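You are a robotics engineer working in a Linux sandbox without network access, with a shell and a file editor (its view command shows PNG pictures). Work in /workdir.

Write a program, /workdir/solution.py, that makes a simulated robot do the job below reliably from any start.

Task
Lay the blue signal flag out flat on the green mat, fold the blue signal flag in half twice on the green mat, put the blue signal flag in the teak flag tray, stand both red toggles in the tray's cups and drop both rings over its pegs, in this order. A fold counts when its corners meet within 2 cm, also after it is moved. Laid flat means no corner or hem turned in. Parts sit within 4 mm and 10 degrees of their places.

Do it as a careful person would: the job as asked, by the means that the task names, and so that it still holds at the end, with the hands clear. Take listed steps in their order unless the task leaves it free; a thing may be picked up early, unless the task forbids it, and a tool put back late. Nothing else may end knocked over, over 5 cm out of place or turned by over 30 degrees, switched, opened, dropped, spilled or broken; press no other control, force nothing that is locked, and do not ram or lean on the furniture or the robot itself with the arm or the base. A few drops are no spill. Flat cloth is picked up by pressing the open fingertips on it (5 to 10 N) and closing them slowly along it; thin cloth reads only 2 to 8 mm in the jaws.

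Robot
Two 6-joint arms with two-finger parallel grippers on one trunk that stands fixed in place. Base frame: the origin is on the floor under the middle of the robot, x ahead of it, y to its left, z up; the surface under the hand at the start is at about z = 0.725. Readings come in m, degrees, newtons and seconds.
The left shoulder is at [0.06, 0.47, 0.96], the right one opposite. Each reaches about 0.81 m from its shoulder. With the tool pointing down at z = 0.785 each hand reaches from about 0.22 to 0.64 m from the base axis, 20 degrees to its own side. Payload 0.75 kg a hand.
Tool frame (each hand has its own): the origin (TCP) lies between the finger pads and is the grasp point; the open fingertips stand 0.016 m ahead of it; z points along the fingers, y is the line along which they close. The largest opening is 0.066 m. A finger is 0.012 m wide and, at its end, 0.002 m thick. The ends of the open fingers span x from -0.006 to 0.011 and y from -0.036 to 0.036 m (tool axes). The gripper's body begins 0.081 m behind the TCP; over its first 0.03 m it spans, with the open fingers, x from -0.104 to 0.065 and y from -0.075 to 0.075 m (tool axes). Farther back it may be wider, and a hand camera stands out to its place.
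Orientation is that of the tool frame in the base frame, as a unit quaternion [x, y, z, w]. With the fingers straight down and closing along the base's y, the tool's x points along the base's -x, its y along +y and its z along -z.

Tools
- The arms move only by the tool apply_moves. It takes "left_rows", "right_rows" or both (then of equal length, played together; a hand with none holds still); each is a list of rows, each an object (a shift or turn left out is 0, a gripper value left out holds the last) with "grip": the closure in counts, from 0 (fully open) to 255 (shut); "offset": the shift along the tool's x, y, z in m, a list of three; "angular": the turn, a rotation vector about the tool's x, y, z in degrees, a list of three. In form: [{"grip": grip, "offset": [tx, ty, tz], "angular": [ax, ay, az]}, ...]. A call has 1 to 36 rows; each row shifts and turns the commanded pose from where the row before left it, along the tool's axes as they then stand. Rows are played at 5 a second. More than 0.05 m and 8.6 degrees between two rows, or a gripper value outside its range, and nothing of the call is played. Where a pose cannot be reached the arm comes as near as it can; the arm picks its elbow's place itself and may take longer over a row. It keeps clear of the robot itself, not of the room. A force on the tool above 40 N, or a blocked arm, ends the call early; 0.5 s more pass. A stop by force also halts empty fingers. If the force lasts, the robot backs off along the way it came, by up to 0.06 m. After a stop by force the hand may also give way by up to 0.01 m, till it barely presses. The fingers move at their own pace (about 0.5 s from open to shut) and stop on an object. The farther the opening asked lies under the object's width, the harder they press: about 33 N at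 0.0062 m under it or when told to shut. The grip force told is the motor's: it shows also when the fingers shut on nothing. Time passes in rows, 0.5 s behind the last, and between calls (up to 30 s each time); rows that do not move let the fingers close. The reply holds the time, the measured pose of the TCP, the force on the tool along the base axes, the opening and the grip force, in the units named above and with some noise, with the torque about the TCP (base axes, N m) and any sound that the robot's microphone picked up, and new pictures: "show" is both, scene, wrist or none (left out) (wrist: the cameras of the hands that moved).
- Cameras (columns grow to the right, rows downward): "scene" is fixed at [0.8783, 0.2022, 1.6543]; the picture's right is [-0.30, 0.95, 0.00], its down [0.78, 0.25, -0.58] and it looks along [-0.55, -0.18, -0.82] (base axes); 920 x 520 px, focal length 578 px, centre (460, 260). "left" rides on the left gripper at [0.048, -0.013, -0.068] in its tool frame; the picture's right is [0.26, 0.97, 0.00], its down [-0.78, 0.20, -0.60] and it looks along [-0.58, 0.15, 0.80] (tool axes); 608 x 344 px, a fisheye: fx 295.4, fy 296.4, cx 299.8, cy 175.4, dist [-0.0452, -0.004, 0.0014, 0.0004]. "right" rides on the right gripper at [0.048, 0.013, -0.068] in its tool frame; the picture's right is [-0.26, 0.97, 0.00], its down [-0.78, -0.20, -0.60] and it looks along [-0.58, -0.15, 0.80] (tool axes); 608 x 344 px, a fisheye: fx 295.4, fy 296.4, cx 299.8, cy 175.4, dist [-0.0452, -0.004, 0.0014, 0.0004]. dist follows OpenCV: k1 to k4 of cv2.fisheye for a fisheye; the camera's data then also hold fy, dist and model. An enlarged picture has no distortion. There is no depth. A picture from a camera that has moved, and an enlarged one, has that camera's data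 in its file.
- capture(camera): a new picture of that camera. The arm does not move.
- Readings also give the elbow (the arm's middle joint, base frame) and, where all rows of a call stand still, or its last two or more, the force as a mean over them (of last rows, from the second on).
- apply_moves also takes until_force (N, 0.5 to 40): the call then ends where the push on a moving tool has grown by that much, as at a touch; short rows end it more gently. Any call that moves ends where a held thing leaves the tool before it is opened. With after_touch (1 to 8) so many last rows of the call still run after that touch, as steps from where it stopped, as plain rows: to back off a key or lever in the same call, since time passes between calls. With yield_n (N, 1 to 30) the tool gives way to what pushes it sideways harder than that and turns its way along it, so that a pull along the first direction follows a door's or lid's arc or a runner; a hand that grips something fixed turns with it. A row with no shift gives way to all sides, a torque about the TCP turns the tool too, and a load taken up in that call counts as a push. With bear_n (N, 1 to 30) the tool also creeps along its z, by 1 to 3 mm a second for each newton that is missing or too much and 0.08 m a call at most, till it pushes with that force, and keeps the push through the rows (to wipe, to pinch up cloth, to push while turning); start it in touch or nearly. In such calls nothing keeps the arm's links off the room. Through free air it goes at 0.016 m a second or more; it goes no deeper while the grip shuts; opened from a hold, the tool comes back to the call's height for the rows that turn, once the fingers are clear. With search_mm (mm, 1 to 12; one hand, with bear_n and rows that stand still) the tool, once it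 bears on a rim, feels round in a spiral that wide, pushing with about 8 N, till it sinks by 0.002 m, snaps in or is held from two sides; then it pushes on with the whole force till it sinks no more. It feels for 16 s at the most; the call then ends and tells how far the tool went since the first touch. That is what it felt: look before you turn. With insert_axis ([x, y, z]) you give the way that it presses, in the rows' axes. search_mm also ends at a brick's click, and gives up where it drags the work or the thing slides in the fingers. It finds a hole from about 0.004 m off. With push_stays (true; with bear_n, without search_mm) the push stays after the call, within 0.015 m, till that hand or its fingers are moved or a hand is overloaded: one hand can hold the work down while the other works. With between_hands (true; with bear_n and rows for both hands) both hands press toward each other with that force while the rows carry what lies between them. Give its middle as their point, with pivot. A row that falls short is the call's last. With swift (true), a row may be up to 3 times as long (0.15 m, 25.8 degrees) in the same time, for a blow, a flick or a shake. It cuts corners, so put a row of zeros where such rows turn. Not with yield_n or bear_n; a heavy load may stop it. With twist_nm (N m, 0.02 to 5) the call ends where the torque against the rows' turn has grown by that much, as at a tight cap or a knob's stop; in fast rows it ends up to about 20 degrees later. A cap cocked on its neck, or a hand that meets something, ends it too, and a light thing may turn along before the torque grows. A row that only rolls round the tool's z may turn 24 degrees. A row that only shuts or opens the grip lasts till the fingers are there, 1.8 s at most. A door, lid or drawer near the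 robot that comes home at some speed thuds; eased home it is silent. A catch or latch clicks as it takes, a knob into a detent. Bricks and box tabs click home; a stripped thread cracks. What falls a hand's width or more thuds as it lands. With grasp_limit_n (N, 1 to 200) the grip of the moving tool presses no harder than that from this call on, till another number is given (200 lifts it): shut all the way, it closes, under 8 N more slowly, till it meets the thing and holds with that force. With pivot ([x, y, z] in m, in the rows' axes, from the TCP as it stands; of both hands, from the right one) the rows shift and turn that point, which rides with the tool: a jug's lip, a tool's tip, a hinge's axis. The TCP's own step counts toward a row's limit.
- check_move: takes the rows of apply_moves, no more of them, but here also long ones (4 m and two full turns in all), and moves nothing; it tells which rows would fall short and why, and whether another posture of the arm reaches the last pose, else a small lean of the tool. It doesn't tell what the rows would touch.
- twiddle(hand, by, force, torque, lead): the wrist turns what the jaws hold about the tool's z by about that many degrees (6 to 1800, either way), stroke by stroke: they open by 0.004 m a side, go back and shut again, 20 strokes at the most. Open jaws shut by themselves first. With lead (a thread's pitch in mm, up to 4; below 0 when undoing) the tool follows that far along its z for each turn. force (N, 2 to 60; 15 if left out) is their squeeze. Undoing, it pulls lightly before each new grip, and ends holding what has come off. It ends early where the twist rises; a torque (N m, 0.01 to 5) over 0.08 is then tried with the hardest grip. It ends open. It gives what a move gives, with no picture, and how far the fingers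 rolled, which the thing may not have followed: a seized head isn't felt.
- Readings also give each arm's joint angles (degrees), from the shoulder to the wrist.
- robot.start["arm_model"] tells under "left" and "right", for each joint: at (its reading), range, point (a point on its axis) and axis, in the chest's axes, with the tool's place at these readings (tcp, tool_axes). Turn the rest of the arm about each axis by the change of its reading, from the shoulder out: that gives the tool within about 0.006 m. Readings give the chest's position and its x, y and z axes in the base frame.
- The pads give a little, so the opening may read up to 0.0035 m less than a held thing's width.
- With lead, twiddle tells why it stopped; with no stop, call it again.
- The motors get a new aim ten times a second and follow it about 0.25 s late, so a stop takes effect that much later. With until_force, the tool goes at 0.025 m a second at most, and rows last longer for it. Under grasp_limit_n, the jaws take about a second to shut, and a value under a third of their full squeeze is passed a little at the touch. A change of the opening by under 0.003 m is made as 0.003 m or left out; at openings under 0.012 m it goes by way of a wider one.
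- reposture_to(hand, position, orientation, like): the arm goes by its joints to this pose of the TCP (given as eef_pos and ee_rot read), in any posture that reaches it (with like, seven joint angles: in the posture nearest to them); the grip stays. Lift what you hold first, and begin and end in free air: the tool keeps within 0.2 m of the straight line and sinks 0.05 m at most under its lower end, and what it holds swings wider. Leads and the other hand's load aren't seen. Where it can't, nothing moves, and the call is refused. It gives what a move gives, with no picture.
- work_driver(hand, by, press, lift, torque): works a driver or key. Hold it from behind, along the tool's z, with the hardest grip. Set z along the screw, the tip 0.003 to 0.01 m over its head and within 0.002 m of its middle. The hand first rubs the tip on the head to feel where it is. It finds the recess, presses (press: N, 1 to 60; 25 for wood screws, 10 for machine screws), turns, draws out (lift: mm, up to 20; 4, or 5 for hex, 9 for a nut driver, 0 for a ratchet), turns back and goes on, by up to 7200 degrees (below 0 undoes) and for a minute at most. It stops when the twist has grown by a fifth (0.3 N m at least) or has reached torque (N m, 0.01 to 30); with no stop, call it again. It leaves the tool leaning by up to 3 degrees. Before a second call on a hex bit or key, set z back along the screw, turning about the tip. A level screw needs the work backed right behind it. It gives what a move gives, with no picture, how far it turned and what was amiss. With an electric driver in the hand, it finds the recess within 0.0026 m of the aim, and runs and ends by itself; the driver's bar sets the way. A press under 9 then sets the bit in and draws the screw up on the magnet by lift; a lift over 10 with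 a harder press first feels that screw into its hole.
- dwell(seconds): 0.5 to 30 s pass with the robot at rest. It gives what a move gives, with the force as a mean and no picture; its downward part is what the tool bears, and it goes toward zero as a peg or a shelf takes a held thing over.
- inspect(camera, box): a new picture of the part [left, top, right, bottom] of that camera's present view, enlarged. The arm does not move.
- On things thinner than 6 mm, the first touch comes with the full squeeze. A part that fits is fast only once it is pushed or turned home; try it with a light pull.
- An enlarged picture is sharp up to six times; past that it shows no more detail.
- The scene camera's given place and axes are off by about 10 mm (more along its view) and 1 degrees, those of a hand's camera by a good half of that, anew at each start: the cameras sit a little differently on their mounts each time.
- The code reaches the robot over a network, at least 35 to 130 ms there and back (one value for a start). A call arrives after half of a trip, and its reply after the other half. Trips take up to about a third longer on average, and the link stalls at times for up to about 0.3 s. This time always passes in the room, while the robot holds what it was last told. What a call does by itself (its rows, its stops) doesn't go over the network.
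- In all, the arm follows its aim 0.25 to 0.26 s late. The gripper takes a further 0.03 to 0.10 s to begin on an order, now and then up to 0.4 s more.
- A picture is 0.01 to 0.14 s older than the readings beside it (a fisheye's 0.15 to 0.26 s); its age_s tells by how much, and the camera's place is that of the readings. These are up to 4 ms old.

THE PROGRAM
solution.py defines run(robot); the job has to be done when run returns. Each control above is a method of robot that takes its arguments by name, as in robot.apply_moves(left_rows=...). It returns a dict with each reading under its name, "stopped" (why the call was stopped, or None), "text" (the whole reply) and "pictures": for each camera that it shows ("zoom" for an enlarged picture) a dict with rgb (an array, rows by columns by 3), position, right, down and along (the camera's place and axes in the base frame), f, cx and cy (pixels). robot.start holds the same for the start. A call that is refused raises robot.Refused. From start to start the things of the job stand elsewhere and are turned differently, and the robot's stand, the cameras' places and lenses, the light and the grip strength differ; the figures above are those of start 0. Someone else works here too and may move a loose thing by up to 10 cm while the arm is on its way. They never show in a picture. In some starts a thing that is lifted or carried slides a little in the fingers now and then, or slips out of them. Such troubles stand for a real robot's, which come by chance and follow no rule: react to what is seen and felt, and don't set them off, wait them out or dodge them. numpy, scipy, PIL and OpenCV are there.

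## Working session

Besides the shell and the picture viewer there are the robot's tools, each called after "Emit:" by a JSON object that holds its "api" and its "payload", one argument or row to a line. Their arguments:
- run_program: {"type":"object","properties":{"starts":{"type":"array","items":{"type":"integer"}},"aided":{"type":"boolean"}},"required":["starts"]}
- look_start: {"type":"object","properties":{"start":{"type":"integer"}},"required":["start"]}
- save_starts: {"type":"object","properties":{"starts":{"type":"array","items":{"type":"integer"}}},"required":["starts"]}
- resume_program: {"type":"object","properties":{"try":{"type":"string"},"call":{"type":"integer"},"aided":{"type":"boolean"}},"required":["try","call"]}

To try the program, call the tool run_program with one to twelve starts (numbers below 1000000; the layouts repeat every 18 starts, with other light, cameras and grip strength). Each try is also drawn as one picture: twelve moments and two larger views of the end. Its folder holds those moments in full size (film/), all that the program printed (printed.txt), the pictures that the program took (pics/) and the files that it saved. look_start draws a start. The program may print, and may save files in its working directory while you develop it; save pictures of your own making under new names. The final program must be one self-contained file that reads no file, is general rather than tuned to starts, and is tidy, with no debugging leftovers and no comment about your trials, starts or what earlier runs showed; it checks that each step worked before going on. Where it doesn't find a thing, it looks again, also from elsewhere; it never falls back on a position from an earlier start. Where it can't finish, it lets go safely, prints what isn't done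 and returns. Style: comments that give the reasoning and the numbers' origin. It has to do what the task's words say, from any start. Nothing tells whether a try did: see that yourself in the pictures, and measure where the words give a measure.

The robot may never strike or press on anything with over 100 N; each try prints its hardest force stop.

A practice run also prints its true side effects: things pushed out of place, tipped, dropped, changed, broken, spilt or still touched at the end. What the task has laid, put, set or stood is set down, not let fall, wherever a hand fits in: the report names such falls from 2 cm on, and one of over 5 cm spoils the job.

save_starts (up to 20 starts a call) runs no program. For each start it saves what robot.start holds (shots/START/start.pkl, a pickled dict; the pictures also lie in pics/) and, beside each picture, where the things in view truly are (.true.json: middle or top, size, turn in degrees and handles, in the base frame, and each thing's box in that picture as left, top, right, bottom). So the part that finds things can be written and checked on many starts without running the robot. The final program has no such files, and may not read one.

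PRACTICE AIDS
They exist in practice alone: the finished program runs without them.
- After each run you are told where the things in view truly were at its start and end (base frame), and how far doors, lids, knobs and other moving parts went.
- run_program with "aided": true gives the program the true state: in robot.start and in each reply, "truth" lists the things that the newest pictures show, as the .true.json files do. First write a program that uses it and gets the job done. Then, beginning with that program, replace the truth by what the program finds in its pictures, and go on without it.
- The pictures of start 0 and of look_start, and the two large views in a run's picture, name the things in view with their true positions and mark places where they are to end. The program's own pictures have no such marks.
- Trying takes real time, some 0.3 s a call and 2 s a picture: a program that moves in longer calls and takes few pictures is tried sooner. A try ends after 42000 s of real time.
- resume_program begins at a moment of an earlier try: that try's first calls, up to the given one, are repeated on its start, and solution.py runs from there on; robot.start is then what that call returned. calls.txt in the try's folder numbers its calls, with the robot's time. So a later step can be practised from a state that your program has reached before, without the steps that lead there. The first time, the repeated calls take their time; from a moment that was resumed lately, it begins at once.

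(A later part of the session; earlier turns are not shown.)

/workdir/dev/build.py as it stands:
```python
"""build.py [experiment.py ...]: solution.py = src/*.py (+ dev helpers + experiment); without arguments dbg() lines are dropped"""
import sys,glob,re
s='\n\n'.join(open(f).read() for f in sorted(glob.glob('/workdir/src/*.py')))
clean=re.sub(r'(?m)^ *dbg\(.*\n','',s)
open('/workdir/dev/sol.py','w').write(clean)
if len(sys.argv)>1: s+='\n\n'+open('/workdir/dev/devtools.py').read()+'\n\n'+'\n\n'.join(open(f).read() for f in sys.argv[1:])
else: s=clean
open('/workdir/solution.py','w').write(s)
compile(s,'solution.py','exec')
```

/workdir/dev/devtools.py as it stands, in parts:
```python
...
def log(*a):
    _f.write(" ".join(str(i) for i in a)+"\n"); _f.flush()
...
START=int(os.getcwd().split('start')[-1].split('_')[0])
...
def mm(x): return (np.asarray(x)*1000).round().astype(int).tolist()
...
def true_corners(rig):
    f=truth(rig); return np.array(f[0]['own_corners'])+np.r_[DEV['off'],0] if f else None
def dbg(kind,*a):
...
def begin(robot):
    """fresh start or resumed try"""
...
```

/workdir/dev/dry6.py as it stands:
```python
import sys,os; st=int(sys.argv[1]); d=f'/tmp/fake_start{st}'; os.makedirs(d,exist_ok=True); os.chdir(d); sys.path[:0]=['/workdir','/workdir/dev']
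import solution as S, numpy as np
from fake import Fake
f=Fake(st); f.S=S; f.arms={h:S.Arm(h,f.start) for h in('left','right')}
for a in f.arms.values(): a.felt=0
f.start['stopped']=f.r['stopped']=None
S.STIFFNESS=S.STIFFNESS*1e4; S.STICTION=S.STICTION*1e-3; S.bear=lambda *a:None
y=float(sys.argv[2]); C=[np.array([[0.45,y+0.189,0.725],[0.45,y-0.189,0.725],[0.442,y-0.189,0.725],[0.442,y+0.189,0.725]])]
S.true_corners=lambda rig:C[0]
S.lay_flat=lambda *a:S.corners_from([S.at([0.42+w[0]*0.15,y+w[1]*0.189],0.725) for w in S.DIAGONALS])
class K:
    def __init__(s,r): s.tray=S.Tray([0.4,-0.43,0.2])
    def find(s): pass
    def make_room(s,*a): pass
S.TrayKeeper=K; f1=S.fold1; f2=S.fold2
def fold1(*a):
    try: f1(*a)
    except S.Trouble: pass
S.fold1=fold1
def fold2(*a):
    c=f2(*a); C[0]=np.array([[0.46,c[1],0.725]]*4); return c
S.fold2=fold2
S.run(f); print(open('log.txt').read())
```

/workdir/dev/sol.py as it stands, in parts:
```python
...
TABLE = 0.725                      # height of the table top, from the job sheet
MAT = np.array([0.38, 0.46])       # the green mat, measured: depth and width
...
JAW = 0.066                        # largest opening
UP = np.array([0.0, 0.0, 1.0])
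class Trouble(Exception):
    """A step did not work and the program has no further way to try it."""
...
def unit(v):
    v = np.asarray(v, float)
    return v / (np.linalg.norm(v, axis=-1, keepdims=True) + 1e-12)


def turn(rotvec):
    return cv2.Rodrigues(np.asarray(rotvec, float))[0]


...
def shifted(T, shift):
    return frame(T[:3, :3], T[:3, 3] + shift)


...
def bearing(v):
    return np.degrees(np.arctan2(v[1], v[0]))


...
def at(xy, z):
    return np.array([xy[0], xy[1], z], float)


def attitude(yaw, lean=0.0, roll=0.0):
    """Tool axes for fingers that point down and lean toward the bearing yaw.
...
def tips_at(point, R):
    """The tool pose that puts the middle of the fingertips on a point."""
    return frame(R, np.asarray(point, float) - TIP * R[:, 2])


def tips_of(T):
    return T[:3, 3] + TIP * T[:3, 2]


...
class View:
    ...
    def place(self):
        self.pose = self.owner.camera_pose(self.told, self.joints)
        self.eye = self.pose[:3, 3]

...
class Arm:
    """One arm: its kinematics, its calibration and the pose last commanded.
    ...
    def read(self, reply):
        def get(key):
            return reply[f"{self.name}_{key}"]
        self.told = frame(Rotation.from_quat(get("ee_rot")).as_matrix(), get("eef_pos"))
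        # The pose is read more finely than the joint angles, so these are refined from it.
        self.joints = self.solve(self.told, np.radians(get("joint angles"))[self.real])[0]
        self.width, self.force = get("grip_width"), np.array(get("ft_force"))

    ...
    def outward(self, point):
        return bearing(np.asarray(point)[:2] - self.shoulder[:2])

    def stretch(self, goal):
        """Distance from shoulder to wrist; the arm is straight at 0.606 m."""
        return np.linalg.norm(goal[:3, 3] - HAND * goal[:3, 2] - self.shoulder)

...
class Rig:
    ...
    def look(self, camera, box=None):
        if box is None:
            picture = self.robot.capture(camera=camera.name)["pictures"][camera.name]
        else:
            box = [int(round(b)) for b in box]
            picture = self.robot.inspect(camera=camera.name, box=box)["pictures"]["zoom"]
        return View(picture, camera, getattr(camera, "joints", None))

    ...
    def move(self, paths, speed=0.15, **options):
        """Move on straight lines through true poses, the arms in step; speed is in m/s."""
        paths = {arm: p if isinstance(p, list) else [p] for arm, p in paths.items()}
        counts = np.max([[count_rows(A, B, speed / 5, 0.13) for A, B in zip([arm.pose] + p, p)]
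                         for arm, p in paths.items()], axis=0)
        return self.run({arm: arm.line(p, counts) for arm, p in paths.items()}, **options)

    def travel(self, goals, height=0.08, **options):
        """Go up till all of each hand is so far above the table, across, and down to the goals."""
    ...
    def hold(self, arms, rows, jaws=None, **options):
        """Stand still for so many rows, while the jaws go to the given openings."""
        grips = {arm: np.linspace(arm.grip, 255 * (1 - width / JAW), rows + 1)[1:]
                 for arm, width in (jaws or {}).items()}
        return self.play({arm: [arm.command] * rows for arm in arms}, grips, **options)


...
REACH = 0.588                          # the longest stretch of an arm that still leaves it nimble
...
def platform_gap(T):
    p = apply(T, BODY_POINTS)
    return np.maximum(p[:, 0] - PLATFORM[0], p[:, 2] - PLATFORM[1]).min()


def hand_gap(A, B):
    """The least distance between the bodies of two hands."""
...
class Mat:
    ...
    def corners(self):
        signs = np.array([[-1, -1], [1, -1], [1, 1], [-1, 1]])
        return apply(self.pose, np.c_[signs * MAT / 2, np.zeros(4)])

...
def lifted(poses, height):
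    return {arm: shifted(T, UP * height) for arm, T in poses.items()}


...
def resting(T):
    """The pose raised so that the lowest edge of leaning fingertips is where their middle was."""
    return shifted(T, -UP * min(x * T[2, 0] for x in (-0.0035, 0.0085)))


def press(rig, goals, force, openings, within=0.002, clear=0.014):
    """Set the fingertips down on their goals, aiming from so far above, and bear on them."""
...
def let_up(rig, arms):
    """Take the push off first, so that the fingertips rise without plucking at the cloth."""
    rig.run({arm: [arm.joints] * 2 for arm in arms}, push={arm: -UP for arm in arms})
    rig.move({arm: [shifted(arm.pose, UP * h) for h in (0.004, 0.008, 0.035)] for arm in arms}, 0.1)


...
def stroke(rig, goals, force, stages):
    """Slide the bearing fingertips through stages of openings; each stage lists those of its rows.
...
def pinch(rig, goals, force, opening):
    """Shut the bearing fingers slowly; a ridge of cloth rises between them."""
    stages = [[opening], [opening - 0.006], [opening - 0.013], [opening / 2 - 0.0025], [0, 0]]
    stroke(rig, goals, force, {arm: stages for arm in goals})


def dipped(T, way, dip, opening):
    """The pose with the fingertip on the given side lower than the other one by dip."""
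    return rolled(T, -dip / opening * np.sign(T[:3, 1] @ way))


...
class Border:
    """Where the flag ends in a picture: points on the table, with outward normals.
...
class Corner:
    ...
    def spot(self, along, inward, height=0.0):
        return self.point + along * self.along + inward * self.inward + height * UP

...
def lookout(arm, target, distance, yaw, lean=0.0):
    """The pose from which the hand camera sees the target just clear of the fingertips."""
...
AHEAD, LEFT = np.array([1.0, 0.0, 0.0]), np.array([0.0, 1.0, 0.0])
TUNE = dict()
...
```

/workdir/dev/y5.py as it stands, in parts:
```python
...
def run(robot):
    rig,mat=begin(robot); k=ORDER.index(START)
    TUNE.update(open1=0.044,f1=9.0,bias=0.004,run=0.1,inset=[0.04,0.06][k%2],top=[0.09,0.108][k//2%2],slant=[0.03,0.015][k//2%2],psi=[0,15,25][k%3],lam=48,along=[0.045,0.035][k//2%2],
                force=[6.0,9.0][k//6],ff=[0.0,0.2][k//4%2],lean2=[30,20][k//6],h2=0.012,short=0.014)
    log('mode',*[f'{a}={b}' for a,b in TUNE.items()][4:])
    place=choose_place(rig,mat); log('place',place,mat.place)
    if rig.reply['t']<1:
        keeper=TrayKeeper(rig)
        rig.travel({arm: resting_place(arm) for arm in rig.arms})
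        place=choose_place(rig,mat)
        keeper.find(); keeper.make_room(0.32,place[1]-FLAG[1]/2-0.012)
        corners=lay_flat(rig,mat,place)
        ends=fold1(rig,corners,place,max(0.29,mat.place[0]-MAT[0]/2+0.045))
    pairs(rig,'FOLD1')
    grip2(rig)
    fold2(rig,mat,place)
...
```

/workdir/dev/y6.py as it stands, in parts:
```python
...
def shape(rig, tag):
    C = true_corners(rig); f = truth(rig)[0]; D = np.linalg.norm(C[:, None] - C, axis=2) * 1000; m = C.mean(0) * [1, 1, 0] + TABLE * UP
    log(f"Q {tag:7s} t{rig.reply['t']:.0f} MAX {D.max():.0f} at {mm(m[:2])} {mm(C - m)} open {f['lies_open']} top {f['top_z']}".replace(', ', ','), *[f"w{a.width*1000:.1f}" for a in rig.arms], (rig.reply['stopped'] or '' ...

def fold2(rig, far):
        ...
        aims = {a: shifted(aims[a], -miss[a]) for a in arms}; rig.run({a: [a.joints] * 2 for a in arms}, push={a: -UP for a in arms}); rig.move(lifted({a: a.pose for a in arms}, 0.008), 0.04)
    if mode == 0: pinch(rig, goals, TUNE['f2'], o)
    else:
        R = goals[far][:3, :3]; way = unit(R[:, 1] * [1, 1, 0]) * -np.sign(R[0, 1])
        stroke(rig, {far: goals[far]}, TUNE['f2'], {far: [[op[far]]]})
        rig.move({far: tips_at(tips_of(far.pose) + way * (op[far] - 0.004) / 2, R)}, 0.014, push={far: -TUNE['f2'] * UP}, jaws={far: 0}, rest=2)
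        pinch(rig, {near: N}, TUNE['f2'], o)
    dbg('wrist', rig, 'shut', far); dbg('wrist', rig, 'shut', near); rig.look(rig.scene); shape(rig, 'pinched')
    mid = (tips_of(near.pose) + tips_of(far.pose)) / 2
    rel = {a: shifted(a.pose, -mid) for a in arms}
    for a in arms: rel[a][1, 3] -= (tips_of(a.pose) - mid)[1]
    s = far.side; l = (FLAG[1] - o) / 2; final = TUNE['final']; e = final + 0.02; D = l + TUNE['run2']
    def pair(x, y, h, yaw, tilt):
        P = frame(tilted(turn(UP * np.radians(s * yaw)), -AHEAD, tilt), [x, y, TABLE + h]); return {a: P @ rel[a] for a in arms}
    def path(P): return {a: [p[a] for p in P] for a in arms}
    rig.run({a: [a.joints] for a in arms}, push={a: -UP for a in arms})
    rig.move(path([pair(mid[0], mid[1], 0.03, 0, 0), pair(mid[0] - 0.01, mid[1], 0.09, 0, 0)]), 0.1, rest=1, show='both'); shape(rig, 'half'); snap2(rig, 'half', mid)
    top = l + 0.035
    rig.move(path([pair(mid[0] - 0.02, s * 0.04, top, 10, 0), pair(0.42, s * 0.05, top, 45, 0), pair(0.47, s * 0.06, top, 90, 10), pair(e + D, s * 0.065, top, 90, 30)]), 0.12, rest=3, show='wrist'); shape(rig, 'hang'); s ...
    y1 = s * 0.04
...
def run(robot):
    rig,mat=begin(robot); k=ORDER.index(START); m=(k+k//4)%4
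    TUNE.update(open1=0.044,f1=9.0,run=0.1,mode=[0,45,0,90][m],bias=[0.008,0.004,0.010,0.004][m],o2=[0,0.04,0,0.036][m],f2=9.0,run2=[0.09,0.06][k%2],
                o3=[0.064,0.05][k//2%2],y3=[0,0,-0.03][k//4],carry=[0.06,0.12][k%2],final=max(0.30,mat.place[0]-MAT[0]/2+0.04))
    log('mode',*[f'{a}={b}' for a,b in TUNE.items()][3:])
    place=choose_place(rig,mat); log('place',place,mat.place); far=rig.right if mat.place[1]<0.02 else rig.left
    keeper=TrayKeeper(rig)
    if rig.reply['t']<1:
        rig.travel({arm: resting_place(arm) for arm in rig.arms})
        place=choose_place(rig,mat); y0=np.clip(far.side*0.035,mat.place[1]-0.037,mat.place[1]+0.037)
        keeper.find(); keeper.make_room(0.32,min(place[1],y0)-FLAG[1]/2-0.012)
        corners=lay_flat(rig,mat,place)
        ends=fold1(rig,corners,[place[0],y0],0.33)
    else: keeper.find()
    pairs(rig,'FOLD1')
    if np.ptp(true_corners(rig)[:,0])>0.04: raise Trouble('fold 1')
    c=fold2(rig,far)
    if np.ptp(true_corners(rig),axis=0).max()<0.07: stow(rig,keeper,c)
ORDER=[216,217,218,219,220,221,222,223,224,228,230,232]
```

View /workdir/dev/m.png

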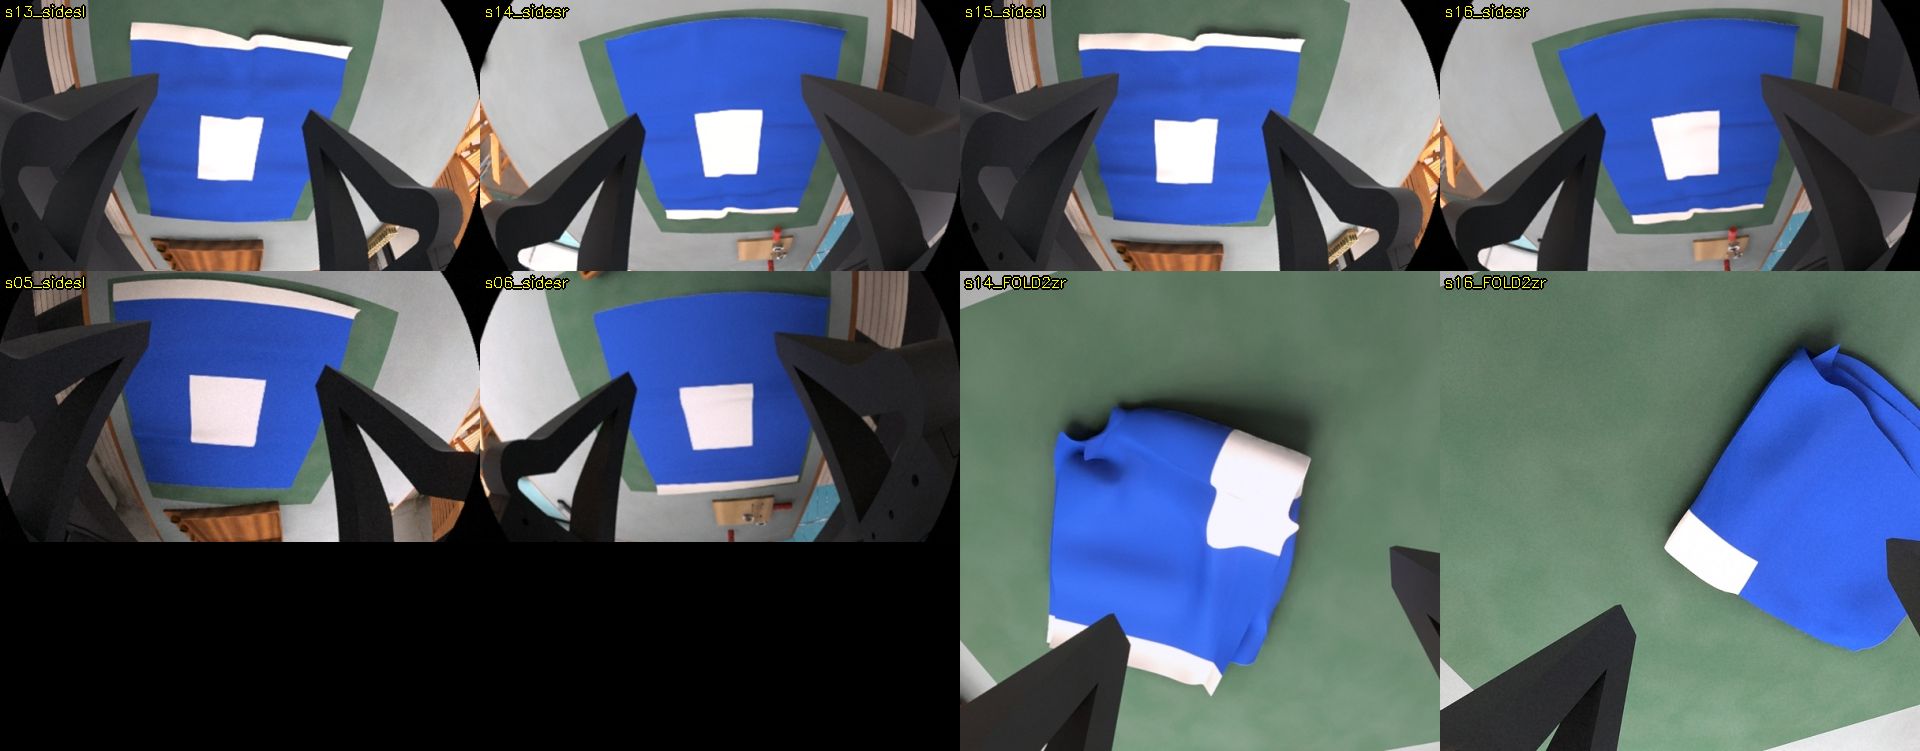

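```bash
cd /workdir; python3 - <<'E'
s=open('dev/y6.py').read()
a=s.index('def fold2('); b=s.index("    mid = (tips_of(near.pose)")
new='''def least(values, good):
    for v in values:
        if good(v): break
    return v

def pat(rig, corners):
    for ids in ((0, 1), (3, 2)):
        goals = {}
        for arm, i in zip(rig.arms, ids):
            p = corners[i].spot(0.009, 0.009); out = arm.outward(p)
            goals[arm] = tips_at(p, attitude(out, least(range(0, 45, 3), lambda l: arm.stretch(tips_at(p + UP * 0.04, attitude(out, l))) < REACH - 0.01)))
        rig.travel(lifted(goals, 0.03), 0.04, jaws={a: 0.004 for a in goals})
        rig.move({a: resting(T) for a, T in goals.items()}, 0.05, push={a: -5 * UP for a in goals}, rest=1); let_up(rig, list(goals))
    rig.look(rig.scene); rig.hold(rig.arms, 1, show='scene'); log('   pat', mm(true_corners(rig)[:, 2] - TABLE))

def aimed(rig, arm, T, force, opening, clear):
    aim = T
    for attempt in range(3):
        press(rig, {arm: aim}, force, {arm: opening}, 0.0012, clear)
        miss = (tips_of(arm.pose) - tips_of(T)) * [1, 1, 0]; log('   miss', arm.name[0], (miss[:2] * 1000).round(1))
        if attempt == 2 or np.abs(miss).max() < 0.0032: return
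        aim = shifted(aim, -0.6 * miss); rig.run({arm: [arm.joints] * 2}, push={arm: -UP}); rig.move({arm: shifted(arm.pose, UP * 0.008)}, 0.04)

def fold2(rig, far):
    near = rig.left if far is rig.right else rig.right; arms = [near, far]; o = 0.044; mode = TUNE['mode']; o2 = TUNE['o2']
    C = true_corners(rig); y = C[:, 1].mean() - 0.001
    N = tips_at([C[:, 0].mean() - 0.141 + TUNE['depth'], y, TABLE], attitude(0, TUNE['lean']))
    rig.travel({far: lookout(far, at([C[:, 0].mean() - 0.06, y], TABLE), 0.33, -far.side * 70, 35)}, 0.08, jaws={far: JAW}); rig.travel({near: shifted(N, UP * 0.05)}, 0.08, jaws={near: o}, rest=2)
    log('   gap watch', mm(hand_gap(far.pose, N))); dbg('wrist', rig, 'edge', near)
    aimed(rig, near, N, TUNE['f2'], o, 0.022); dbg('wrist', rig, 'edgedown', near)
    pinch(rig, {near: N}, TUNE['f2'], o); rig.hold([near], 1, show='both'); dbg('wrist', rig, 'nshut', near); dbg('wrist', rig, 'nshut', far); shape(rig, 'near')
    if near.width < 0.0005: raise Trouble('no near pinch')
    C = true_corners(rig); A, B = (C[0] + C[3]) / 2, (C[1] + C[2]) / 2; out = unit(np.cross(A - B, UP))
    hem = at((A + B) / 2 + out * np.sqrt(max(0, 0.189 ** 2 - np.sum((A - B) ** 2) / 4)), TABLE) - LEFT * 0.001
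    def far_pose(hem, lean):
        R = attitude(-far.side * mode, lean); way = unit(R[:, 1] * [1, 1, 0]) * -np.sign(R[0, 1])
        return dipped(tips_at(hem + AHEAD * (0.005 + way[0] * o2 / 2), R), -way, 0.0006, o2), way
    lf = least(range(0, 30, 2), lambda l: far.stretch(shifted(far_pose(hem, l)[0], UP * 0.04)) < REACH - 0.004); F, way = far_pose(hem, lf)
    p = tips_of(near.pose); leaning = lambda l: resting(tips_at(at(p, TABLE + 0.002), attitude(0, l)))
    ln = least(range(TUNE['lean'], 46, 2), lambda l: hand_gap(leaning(l), shifted(F, way * o2 / 2)) > 0.014)
    rig.run({near: [near.joints]}, push={near: -UP}); rig.move({near: leaning(ln)}, 0.05)
    rig.travel({far: shifted(F, UP * 0.04)}, 0.1, jaws={far: o2}, rest=2)
    view = rig.look(far); dbg('keep', rig, 'hem', view); P = Border(view, hem, 0.05, 0.0005); P = P.points[(P.normals[:, 0] > 0.8) & (np.abs(P.points[:, 1] - hem[1]) < 0.025)]
    log('   hem', mm(hem[:2]), None if len(P) < 10 else mm(np.median(P[:, 0]) + 0.002 - hem[0]), 'leans', ln, lf, 'gap', mm(hand_gap(near.pose, F)), 'plat', mm(platform_gap(near.pose)))
    if len(P) >= 10: hem[0] = np.median(P[:, 0]) + 0.002; F, way = far_pose(hem, lf)
    aimed(rig, far, F, TUNE['f2'], o2, 0.012); stroke(rig, {far: F}, TUNE['f2'], {far: [[o2]]}); dbg('wrist', rig, 'down', far)
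    rig.move({far: tips_at(tips_of(far.pose) + way * (o2 - 0.004) / 2, F[:3, :3])}, 0.014, push={far: -TUNE['f2'] * UP}, jaws={far: 0}, rest=2, show='wrist')
    dbg('wrist', rig, 'shut', far); shape(rig, 'pinched')
    if far.width < 0.0005: raise Trouble('no far pinch')
'''
s=s[:a]+new+s[b:]
s=s.replace("""    for a in arms: rel[a][1, 3] -= (tips_of(a.pose) - mid)[1]
""","""    d = tips_of(far.pose) - tips_of(near.pose); skew = bearing(d); log('   span', mm(d))
    rel = {a: shifted(T, unit(tips_of(T)) * TUNE['pull'] / 2) for a, T in rel.items()}
""")
s=s.replace("turn(UP * np.radians(s * yaw))","turn(UP * np.radians(s * yaw - skew * yaw / 90))")
s=s.replace("        ends=fold1(","        log('   pat', mm(true_corners(rig)[:, 2] - TABLE)); pat(rig,corners)\n        ends=fold1(")
a=s.index("    rig,mat=begin(robot); k="); b=s.index("    log('mode'")
s=s[:a]+'''    rig,mat=begin(robot); k=ORDER.index(START); m=k%3
    TUNE.update(open1=0.044,f1=9.0,run=0.1,bias=0.0035,mode=[45,58,35][m],o2=[0.04,0.036,0.044][m],depth=[0.022,0.032][k%2],lean=[8,30][k%2],f2=9.0,run2=0.08,pull=[0.0,0.008][k//6],
                o3=[0.064,0.05][k//2%2],y3=0,carry=[0.06,0.12][k//3%2],final=max(0.30,mat.place[0]-MAT[0]/2+0.04))
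'''+s[b:]
s=s.replace("list(TUNE","list(TUNE").replace("TUNE.items()][3:]","TUNE.items()][4:]")
open('dev/y7.py','w').write(s)
d=open('dev/dry6.py').read().replace("S.run(f)","S.Arm.width=property(lambda s:0.002,lambda s,v:None)\nS.run(f)")
open('dev/dry6.py','w').write(d)
E
python3 dev/build.py dev/ycommon.py dev/y7.py && python3 dev/lint.py; for a in "216 -0.032" "217 -0.035" "228 0.068" "219 -0.035" "230 -0.058" "218 0.035"; do python3 dev/dry6.py $a | grep -E "mode|UNREACH|Error|File|TROUBLE|CRASH|plat|hem|TRAY|gap" | cut -c1-110; done
```

```text
mode mode=45 o2=0.04 depth=0.022 lean=8 f2=9.0 run2=0.08 pull=0.0 o3=0.064 y3=0 carry=0.06 final=0.3
   plat [92, 92] 
   gap watch 116
   hem [446, -33] None leans 30 0 gap 31 plat 37
   plat [47, 41]
Q TRAY    t94 MAX 0 at [460,-53] [[0,0,0],[0,0,0],[0,0,0],[0,0,0]] open 0.63 top 0.755 w2.0 w2.0 
mode mode=58 o2=0.036 depth=0.032 lean=30 f2=9.0 run2=0.08 pull=0.0 o3=0.064 y3=0 carry=0.06 final=0.311403761
   plat [92, 92] 
   gap watch 130
   hem [446, -36] None leans 34 0 gap 30 plat 38
   plat [58, 62]
Q TRAY    t94 MAX 0 at [460,-53] [[0,0,0],[0,0,0],[0,0,0],[0,0,0]] open 0.63 top 0.755 w2.0 w2.0 
mode mode=45 o2=0.04 depth=0.032 lean=30 f2=9.0 run2=0.08 pull=0.008 o3=0.064 y3=0 carry=0.12 final=0.3
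   plat [92, 92] 
   gap watch 130
   hem [446, 67] None leans 34 0 gap 31 plat 38
   plat [49, 41]
Q TRAY    t96 MAX 0 at [460,53] [[0,0,0],[0,0,0],[0,0,0],[0,0,0]] open 0.63 top 0.755 w2.0 w2.0 
mode mode=45 o2=0.04 depth=0.032 lean=30 f2=9.0 run2=0.08 pull=0.0 o3=0.05 y3=0 carry=0.12 final=0.3
   plat [92, 92] 
   gap watch 130
   hem [446, -36] None leans 34 0 gap 31 plat 38
   plat [49, 41]
Q TRAY    t94 MAX 0 at [460,-53] [[0,0,0],[0,0,0],[0,0,0],[0,0,0]] open 0.63 top 0.755 w2.0 w2.0 
mode mode=58 o2=0.036 depth=0.022 lean=8 f2=9.0 run2=0.08 pull=0.008 o3=0.05 y3=0 carry=0.12 final=0.314031431
   plat [92, 92] 
   gap watch 116
   hem [446, -59] -41 leans 30 0 gap 29 plat 37
   UNREACHED left 13 [579, -34, 930] [ 42.  70.   2.   7.  73. -65.]
   plat [62, 62]
Q TRAY    t94 MAX 0 at [460,-53] [[0,0,0],[0,0,0],[0,0,0],[0,0,0]] open 0.63 top 0.755 w2.0 w2.0 
mode mode=35 o2=0.044 depth=0.022 lean=8 f2=9.0 run2=0.08 pull=0.0 o3=0.05 y3=0 carry=0.06 final=0.3
   plat [92, 92] 
   gap watch 116
   hem [446, 34] None leans 28 0 gap 27 plat 40
   plat [48, 38]
Q TRAY    t96 MAX 0 at [460,53] [[0,0,0],[0,0,0],[0,0,0],[0,0,0]] open 0.63 top 0.755 w2.0 w2.0 
```

Emit:
{"api": "run_program", "payload": {
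  "starts": [216,217,218,219,220,221,222,223,224,228,230,232],
  "aided": true
}}

```text
start 216: the program ran to its end; ended at 113 s after 94 calls; force stops 0; side effects: signal flag is still touched; picture: runs/034_start216/film.png
truly, at the start (base frame, m): blue signal flag middle [0.416, 0.02, 0.732], its own corners [[0.277, 0.141, 0.725], [0.268, -0.113, 0.736], [0.568, -0.105, 0.725], [0.572, 0.09, 0.727]], 63% lying open; green mat top [0.415, 0.005, 0.725], turned -90.0 degrees; teak flag tray inside top [0.408, -0.359, 0.731], turned -66.0 degrees; teak flag tray middle [0.385, -0.369, 0.741], turned -66.0 degrees; flag toggle middle [0.268, 0.445, 0.747], turned 27.0 degrees; halyard ring middle [0.282, 0.4, 0.735], turned -65.0 degrees; flag toggle middle [0.329, 0.341, 0.756], turned -42.0 degrees; halyard ring middle [0.374, 0.336, 0.737], turned -177.0 degrees; toggle board middle [0.314, 0.325, 0.733], turned -98.0 degrees
truly, at the end (base frame, m): blue signal flag middle [0.357, -0.015, 0.729], its own corners [[0.423, 0.169, 0.727], [0.39, -0.203, 0.725], [0.396, -0.206, 0.725], [0.433, 0.159, 0.736]], 43% lying open; green mat top [0.415, 0.005, 0.725], turned -90.0 degrees; teak flag tray inside top [0.423, -0.463, 0.731], turned -67.0 degrees; teak flag tray middle [0.4, -0.473, 0.741], turned -67.0 degrees; flag toggle middle [0.268, 0.445, 0.747], turned 27.0 degrees; halyard ring middle [0.282, 0.4, 0.735], turned -65.0 degrees; flag toggle middle [0.329, 0.341, 0.756], turned -42.0 degrees; halyard ring middle [0.374, 0.336, 0.737], turned -177.0 degrees; toggle board middle [0.314, 0.325, 0.733], turned -98.0 degrees
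TROUBLE no near pinch

start 217: the program ran to its end; ended at 188 s after 144 calls; force stops 0; side effects: none; picture: runs/034_start217/film.png
truly, at the start (base frame, m): blue signal flag middle [0.466, -0.03, 0.732], its own corners [[0.327, 0.091, 0.725], [0.318, -0.163, 0.736], [0.618, -0.155, 0.725], [0.622, 0.04, 0.727]], 63% lying open; green mat top [0.465, -0.045, 0.725], turned -90.0 degrees; teak flag tray inside top [0.512, -0.373, 0.731], turned -96.0 degrees; teak flag tray middle [0.487, -0.371, 0.741], turned -96.0 degrees; flag toggle middle [0.302, 0.32, 0.734], turned 84.0 degrees; halyard ring middle [0.382, 0.382, 0.728], turned -20.0 degrees; flag toggle middle [0.498, 0.3, 0.734], turned -92.0 degrees; halyard ring middle [0.351, 0.215, 0.737], turned 100.0 degrees; toggle board middle [0.394, 0.277, 0.733], turned -94.0 degrees
truly, at the end (base frame, m): blue signal flag middle [0.5, -0.475, 0.736], its own corners [[0.597, -0.407, 0.751], [0.537, -0.387, 0.737], [0.553, -0.407, 0.731], [0.592, -0.408, 0.755]], 21% lying open; green mat top [0.465, -0.045, 0.725], turned -90.0 degrees; teak flag tray inside top [0.508, -0.454, 0.731], turned -96.0 degrees; teak flag tray middle [0.484, -0.451, 0.741], turned -96.0 degrees; flag toggle middle [0.302, 0.32, 0.734], turned 84.0 degrees; halyard ring middle [0.382, 0.382, 0.728], turned -20.0 degrees; flag toggle middle [0.498, 0.3, 0.734], turned -92.0 degrees; halyard ring middle [0.351, 0.215, 0.737], turned 100.0 degrees; toggle board middle [0.394, 0.277, 0.733], turned -94.0 degrees

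start 218: the program ran to its end; ended at 103 s after 81 calls; force stops 0; side effects: signal flag is still touched; picture: runs/034_start218/film.png
truly, at the start (base frame, m): blue signal flag middle [0.416, 0.07, 0.732], its own corners [[0.277, 0.191, 0.725], [0.268, -0.063, 0.736], [0.568, -0.055, 0.725], [0.572, 0.14, 0.727]], 63% lying open; green mat top [0.415, 0.055, 0.725], turned -90.0 degrees; teak flag tray inside top [0.47, -0.278, 0.731], turned -106.0 degrees; teak flag tray middle [0.446, -0.271, 0.741], turned -106.0 degrees; flag toggle middle [0.272, 0.475, 0.747], turned -56.0 degrees; halyard ring middle [0.261, 0.421, 0.728], turned -168.0 degrees; flag toggle middle [0.381, 0.326, 0.756], turned -105.0 degrees; halyard ring middle [0.289, 0.363, 0.737], turned -153.0 degrees; toggle board middle [0.35, 0.385, 0.733], turned -90.0 degrees
truly, at the end (base frame, m): blue signal flag middle [0.361, 0.029, 0.729], its own corners [[0.401, 0.216, 0.727], [0.419, -0.149, 0.725], [0.422, -0.144, 0.735], [0.409, 0.209, 0.735]], 43% lying open; green mat top [0.415, 0.055, 0.725], turned -90.0 degrees; teak flag tray inside top [0.466, -0.419, 0.731], turned -106.0 degrees; teak flag tray middle [0.442, -0.412, 0.741], turned -106.0 degrees; flag toggle middle [0.272, 0.475, 0.747], turned -56.0 degrees; halyard ring middle [0.261, 0.421, 0.728], turned -168.0 degrees; flag toggle middle [0.381, 0.326, 0.756], turned -105.0 degrees; halyard ring middle [0.289, 0.363, 0.737], turned -153.0 degrees; toggle board middle [0.35, 0.385, 0.733], turned -90.0 degrees
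TROUBLE no near pinch

start 219: the program ran to its end; ended at 146 s after 113 calls; force stops 0; side effects: none; picture: runs/034_start219/film.png
truly, at the start (base frame, m): blue signal flag middle [0.416, -0.03, 0.732], its own corners [[0.277, 0.091, 0.725], [0.268, -0.163, 0.736], [0.568, -0.155, 0.725], [0.572, 0.04, 0.727]], 63% lying open; green mat top [0.415, -0.045, 0.725], turned -90.0 degrees; teak flag tray inside top [0.394, -0.436, 0.731], turned -101.0 degrees; teak flag tray middle [0.369, -0.431, 0.741], turned -101.0 degrees; flag toggle middle [0.297, 0.31, 0.734], turned -86.0 degrees; halyard ring middle [0.353, 0.386, 0.728], turned -95.0 degrees; flag toggle middle [0.429, 0.309, 0.756], turned 125.0 degrees; halyard ring middle [0.327, 0.241, 0.737], turned 90.0 degrees; toggle board middle [0.389, 0.27, 0.733], turned -91.0 degrees
truly, at the end (base frame, m): blue signal flag middle [0.417, -0.475, 0.736], its own corners [[0.53, -0.428, 0.737], [0.485, -0.399, 0.736], [0.502, -0.413, 0.732], [0.499, -0.409, 0.749]], 23% lying open; green mat top [0.415, -0.045, 0.725], turned -90.0 degrees; teak flag tray inside top [0.432, -0.471, 0.731], turned -101.0 degrees; teak flag tray middle [0.408, -0.466, 0.741], turned -101.0 degrees; flag toggle middle [0.297, 0.31, 0.734], turned -86.0 degrees; halyard ring middle [0.353, 0.386, 0.728], turned -95.0 degrees; flag toggle middle [0.429, 0.309, 0.756], turned 125.0 degrees; halyard ring middle [0.327, 0.241, 0.737], turned 90.0 degrees; toggle board middle [0.389, 0.27, 0.733], turned -91.0 degrees

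start 220: the program ran to its end; ended at 163 s after 124 calls; force stops 0; side effects: none; picture: runs/034_start220/film.png
truly, at the start (base frame, m): blue signal flag middle [0.416, -0.03, 0.732], its own corners [[0.277, 0.091, 0.725], [0.268, -0.163, 0.736], [0.568, -0.155, 0.725], [0.572, 0.04, 0.727]], 63% lying open; green mat top [0.415, -0.045, 0.725], turned -90.0 degrees; teak flag tray inside top [0.422, -0.342, 0.731], turned -88.0 degrees; teak flag tray middle [0.397, -0.343, 0.741], turned -88.0 degrees; flag toggle middle [0.364, 0.338, 0.756], turned -177.0 degrees; halyard ring middle [0.373, 0.386, 0.728], turned -152.0 degrees; flag toggle middle [0.33, 0.276, 0.756], turned 63.0 degrees; halyard ring middle [0.31, 0.213, 0.737], turned 137.0 degrees; toggle board middle [0.345, 0.278, 0.733], turned -84.0 degrees
truly, at the end (base frame, m): blue signal flag middle [0.375, -0.02, 0.737], its own corners [[0.481, -0.037, 0.725], [0.446, -0.003, 0.725], [0.454, -0.044, 0.736], [0.472, -0.086, 0.727]], 23% lying open; green mat top [0.415, -0.045, 0.725], turned -90.0 degrees; teak flag tray inside top [0.417, -0.44, 0.731], turned -88.0 degrees; teak flag tray middle [0.392, -0.441, 0.741], turned -88.0 degrees; flag toggle middle [0.364, 0.338, 0.756], turned -177.0 degrees; halyard ring middle [0.373, 0.386, 0.728], turned -152.0 degrees; flag toggle middle [0.33, 0.276, 0.756], turned 63.0 degrees; halyard ring middle [0.31, 0.213, 0.737], turned 137.0 degrees; toggle board middle [0.345, 0.278, 0.733], turned -84.0 degrees

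start 221: the program ran to its end; ended at 94 s after 72 calls; force stops 0; side effects: signal flag is still touched; picture: runs/034_start221/film.png
truly, at the start (base frame, m): blue signal flag middle [0.416, -0.03, 0.732], its own corners [[0.277, 0.091, 0.725], [0.268, -0.163, 0.736], [0.568, -0.155, 0.725], [0.572, 0.04, 0.727]], 63% lying open; green mat top [0.415, -0.045, 0.725], turned -90.0 degrees; teak flag tray inside top [0.41, -0.312, 0.731], turned -85.0 degrees; teak flag tray middle [0.385, -0.314, 0.741], turned -85.0 degrees; flag toggle middle [0.276, 0.396, 0.747], turned 141.0 degrees; halyard ring middle [0.334, 0.378, 0.728], turned -102.0 degrees; flag toggle middle [0.368, 0.281, 0.756], turned 175.0 degrees; halyard ring middle [0.416, 0.356, 0.734], turned -18.0 degrees; toggle board middle [0.35, 0.285, 0.733], turned -90.0 degrees
truly, at the end (base frame, m): blue signal flag middle [0.357, -0.03, 0.728], its own corners [[0.399, 0.153, 0.728], [0.407, -0.211, 0.725], [0.411, -0.21, 0.725], [0.401, 0.152, 0.735]], 41% lying open; green mat top [0.415, -0.045, 0.725], turned -90.0 degrees; teak flag tray middle [0.391, -0.439, 0.741], turned -86.0 degrees; flag toggle middle [0.276, 0.396, 0.747], turned 141.0 degrees; halyard ring middle [0.334, 0.378, 0.728], turned -102.0 degrees; flag toggle middle [0.368, 0.281, 0.756], turned 175.0 degrees; halyard ring middle [0.416, 0.356, 0.734], turned -18.0 degrees; toggle board middle [0.35, 0.285, 0.733], turned -90.0 degrees
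TROUBLE no near pinch

start 222: the program ran to its end; ended at 144 s after 118 calls; force stops 0; side effects: none; picture: runs/034_start222/film.png
truly, at the start (base frame, m): blue signal flag middle [0.416, -0.03, 0.732], its own corners [[0.277, 0.091, 0.725], [0.268, -0.163, 0.736], [0.568, -0.155, 0.725], [0.572, 0.04, 0.727]], 63% lying open; green mat top [0.415, -0.045, 0.725], turned -90.0 degrees; teak flag tray inside top [0.438, -0.355, 0.731], turned -107.0 degrees; teak flag tray middle [0.414, -0.348, 0.741], turned -107.0 degrees; flag toggle middle [0.255, 0.336, 0.734], turned 96.0 degrees; halyard ring middle [0.384, 0.367, 0.728], turned 154.0 degrees; flag toggle middle [0.446, 0.286, 0.734], turned 96.0 degrees; halyard ring middle [0.39, 0.223, 0.737], turned 133.0 degrees; toggle board middle [0.35, 0.285, 0.733], turned -90.0 degrees
truly, at the end (base frame, m): blue signal flag middle [0.436, -0.015, 0.751], its own corners [[0.472, -0.045, 0.725], [0.445, -0.032, 0.735], [0.423, -0.131, 0.725], [0.555, -0.015, 0.734]], 22% lying open; green mat top [0.415, -0.045, 0.725], turned -90.0 degrees; teak flag tray inside top [0.44, -0.481, 0.731], turned -107.0 degrees; teak flag tray middle [0.416, -0.473, 0.741], turned -107.0 degrees; flag toggle middle [0.255, 0.336, 0.734], turned 96.0 degrees; halyard ring middle [0.384, 0.367, 0.728], turned 154.0 degrees; flag toggle middle [0.446, 0.286, 0.734], turned 96.0 degrees; halyard ring middle [0.39, 0.223, 0.737], turned 133.0 degrees; toggle board middle [0.35, 0.285, 0.733], turned -90.0 degrees

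start 223: the program ran to its end; ended at 150 s after 112 calls; force stops 1, the hardest at 40 N; side effects: none; picture: runs/034_start223/film.png
truly, at the start (base frame, m): blue signal flag middle [0.416, 0.07, 0.733], its own corners [[0.277, 0.192, 0.725], [0.267, -0.061, 0.735], [0.565, -0.05, 0.743], [0.572, 0.14, 0.727]], 62% lying open; green mat top [0.415, 0.055, 0.725], turned -90.0 degrees; teak flag tray inside top [0.468, -0.207, 0.731], turned -70.0 degrees; teak flag tray middle [0.445, -0.216, 0.741], turned -70.0 degrees; flag toggle middle [0.323, 0.516, 0.747], turned -12.0 degrees; halyard ring middle [0.268, 0.481, 0.728], turned -68.0 degrees; flag toggle middle [0.355, 0.326, 0.756], turned 142.0 degrees; halyard ring middle [0.403, 0.383, 0.737], turned -159.0 degrees; toggle board middle [0.352, 0.358, 0.733], turned -88.0 degrees
truly, at the end (base frame, m): blue signal flag middle [0.48, -0.373, 0.735], its own corners [[0.373, -0.336, 0.731], [0.377, -0.318, 0.732], [0.39, -0.315, 0.74], [0.393, -0.336, 0.731]], 22% lying open; green mat top [0.415, 0.055, 0.725], turned -90.0 degrees; teak flag tray inside top [0.474, -0.372, 0.731], turned -70.0 degrees; teak flag tray middle [0.451, -0.38, 0.741], turned -70.0 degrees; flag toggle middle [0.323, 0.516, 0.747], turned -12.0 degrees; halyard ring middle [0.268, 0.481, 0.728], turned -68.0 degrees; flag toggle middle [0.355, 0.326, 0.756], turned 142.0 degrees; halyard ring middle [0.403, 0.383, 0.737], turned -159.0 degrees; toggle board middle [0.352, 0.358, 0.733], turned -88.0 degrees

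start 224: the program ran to its end; ended at 141 s after 100 calls; force stops 0; side effects: none; picture: runs/034_start224/film.png
truly, at the start (base frame, m): blue signal flag middle [0.416, -0.03, 0.732], its own corners [[0.277, 0.091, 0.725], [0.268, -0.163, 0.736], [0.568, -0.155, 0.725], [0.572, 0.04, 0.727]], 63% lying open; green mat top [0.415, -0.045, 0.725], turned -90.0 degrees; teak flag tray inside top [0.459, -0.347, 0.731], turned -100.0 degrees; teak flag tray middle [0.434, -0.343, 0.741], turned -100.0 degrees; flag toggle middle [0.34, 0.346, 0.756], turned -167.0 degrees; halyard ring middle [0.254, 0.368, 0.728], turned -29.0 degrees; flag toggle middle [0.36, 0.224, 0.756], turned -50.0 degrees; halyard ring middle [0.286, 0.218, 0.735], turned -90.0 degrees; toggle board middle [0.35, 0.285, 0.733], turned -90.0 degrees
truly, at the end (base frame, m): blue signal flag middle [0.48, -0.019, 0.749], its own corners [[0.555, -0.098, 0.729], [0.457, -0.093, 0.725], [0.398, -0.094, 0.761], [0.58, -0.066, 0.725]], 18% lying open; green mat top [0.415, -0.045, 0.725], turned -90.0 degrees; teak flag tray inside top [0.456, -0.462, 0.731], turned -100.0 degrees; teak flag tray middle [0.432, -0.458, 0.741], turned -100.0 degrees; flag toggle middle [0.34, 0.346, 0.756], turned -167.0 degrees; halyard ring middle [0.254, 0.368, 0.728], turned -29.0 degrees; flag toggle middle [0.36, 0.224, 0.756], turned -50.0 degrees; halyard ring middle [0.286, 0.218, 0.735], turned -90.0 degrees; toggle board middle [0.35, 0.285, 0.733], turned -90.0 degrees

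start 228: the program ran to its end; ended at 136 s after 102 calls; force stops 0; side effects: signal flag is still touched; picture: runs/034_start228/film.png
truly, at the start (base frame, m): blue signal flag middle [0.416, 0.12, 0.732], its own corners [[0.277, 0.241, 0.725], [0.268, -0.013, 0.736], [0.568, -0.005, 0.725], [0.572, 0.19, 0.727]], 63% lying open; green mat top [0.415, 0.105, 0.725], turned -90.0 degrees; teak flag tray inside top [0.432, -0.278, 0.731], turned -93.0 degrees; teak flag tray middle [0.407, -0.277, 0.741], turned -93.0 degrees; flag toggle middle [0.259, 0.498, 0.747], turned 37.0 degrees; halyard ring middle [0.362, 0.527, 0.728], turned -75.0 degrees; flag toggle middle [0.326, 0.372, 0.756], turned 173.0 degrees; halyard ring middle [0.32, 0.439, 0.737], turned 144.0 degrees; toggle board middle [0.35, 0.435, 0.733], turned -90.0 degrees
truly, at the end (base frame, m): blue signal flag middle [0.364, 0.043, 0.73], its own corners [[0.411, 0.224, 0.727], [0.428, -0.126, 0.725], [0.421, -0.136, 0.725], [0.423, 0.213, 0.734]], 42% lying open; green mat top [0.415, 0.105, 0.725], turned -90.0 degrees; teak flag tray inside top [0.43, -0.342, 0.731], turned -93.0 degrees; teak flag tray middle [0.405, -0.34, 0.741], turned -93.0 degrees; flag toggle middle [0.259, 0.498, 0.747], turned 37.0 degrees; halyard ring middle [0.362, 0.527, 0.728], turned -75.0 degrees; flag toggle middle [0.326, 0.372, 0.756], turned 173.0 degrees; halyard ring middle [0.32, 0.439, 0.737], turned 144.0 degrees; toggle board middle [0.35, 0.435, 0.733], turned -90.0 degrees
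TROUBLE no far pinch

start 230: the program ran to its end; ended at 102 s after 72 calls; force stops 0; side effects: none; picture: runs/034_start230/film.png
truly, at the start (base frame, m): blue signal flag middle [0.466, -0.08, 0.732], its own corners [[0.327, 0.041, 0.725], [0.318, -0.213, 0.736], [0.618, -0.205, 0.725], [0.622, -0.01, 0.727]], 63% lying open; green mat top [0.465, -0.095, 0.725], turned -90.0 degrees; teak flag tray inside top [0.493, -0.411, 0.731], turned -72.0 degrees; teak flag tray middle [0.469, -0.418, 0.741], turned -72.0 degrees; flag toggle middle [0.437, 0.36, 0.747], turned -60.0 degrees; halyard ring middle [0.351, 0.316, 0.728], turned 21.0 degrees; flag toggle middle [0.305, 0.219, 0.734], turned 82.0 degrees; halyard ring middle [0.39, 0.246, 0.741], turned 167.0 degrees; toggle board middle [0.4, 0.235, 0.733], turned -90.0 degrees
truly, at the end (base frame, m): blue signal flag middle [0.377, -0.061, 0.728], its own corners [[0.442, 0.128, 0.729], [0.432, -0.25, 0.725], [0.438, -0.253, 0.725], [0.45, 0.122, 0.736]], 42% lying open; green mat top [0.465, -0.095, 0.725], turned -90.0 degrees; teak flag tray inside top [0.486, -0.451, 0.731], turned -73.0 degrees; teak flag tray middle [0.462, -0.458, 0.741], turned -73.0 degrees; flag toggle middle [0.437, 0.36, 0.747], turned -60.0 degrees; halyard ring middle [0.351, 0.316, 0.728], turned 21.0 degrees; flag toggle middle [0.305, 0.219, 0.734], turned 82.0 degrees; halyard ring middle [0.39, 0.246, 0.741], turned 167.0 degrees; toggle board middle [0.4, 0.235, 0.733], turned -90.0 degrees
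TROUBLE no near pinch

start 232: the program ran to its end; ended at 153 s after 118 calls; force stops 0; side effects: none; picture: runs/034_start232/film.png
truly, at the start (base frame, m): blue signal flag middle [0.416, 0.12, 0.732], its own corners [[0.277, 0.241, 0.725], [0.268, -0.013, 0.736], [0.568, -0.005, 0.725], [0.572, 0.19, 0.727]], 63% lying open; green mat top [0.415, 0.105, 0.725], turned -90.0 degrees; teak flag tray inside top [0.39, -0.242, 0.731], turned -84.0 degrees; teak flag tray middle [0.365, -0.245, 0.741], turned -84.0 degrees; flag toggle middle [0.323, 0.539, 0.747], turned 119.0 degrees; halyard ring middle [0.299, 0.465, 0.742], turned 133.0 degrees; flag toggle middle [0.326, 0.34, 0.734], turned 2.0 degrees; halyard ring middle [0.318, 0.403, 0.744], turned -90.0 degrees; toggle board middle [0.35, 0.435, 0.733], turned -90.0 degrees
truly, at the end (base frame, m): blue signal flag middle [0.373, 0.017, 0.733], its own corners [[0.506, -0.018, 0.725], [0.488, -0.022, 0.732], [0.453, 0.097, 0.725], [0.429, 0.116, 0.725]], 28% lying open; green mat top [0.415, 0.105, 0.725], turned -90.0 degrees; teak flag tray inside top [0.411, -0.341, 0.731], turned -84.0 degrees; teak flag tray middle [0.386, -0.344, 0.741], turned -84.0 degrees; flag toggle middle [0.323, 0.539, 0.747], turned 119.0 degrees; halyard ring middle [0.299, 0.465, 0.742], turned 133.0 degrees; flag toggle middle [0.326, 0.34, 0.734], turned 2.0 degrees; halyard ring middle [0.318, 0.403, 0.744], turned -90.0 degrees; toggle board middle [0.35, 0.435, 0.733], turned -90.0 degrees
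```

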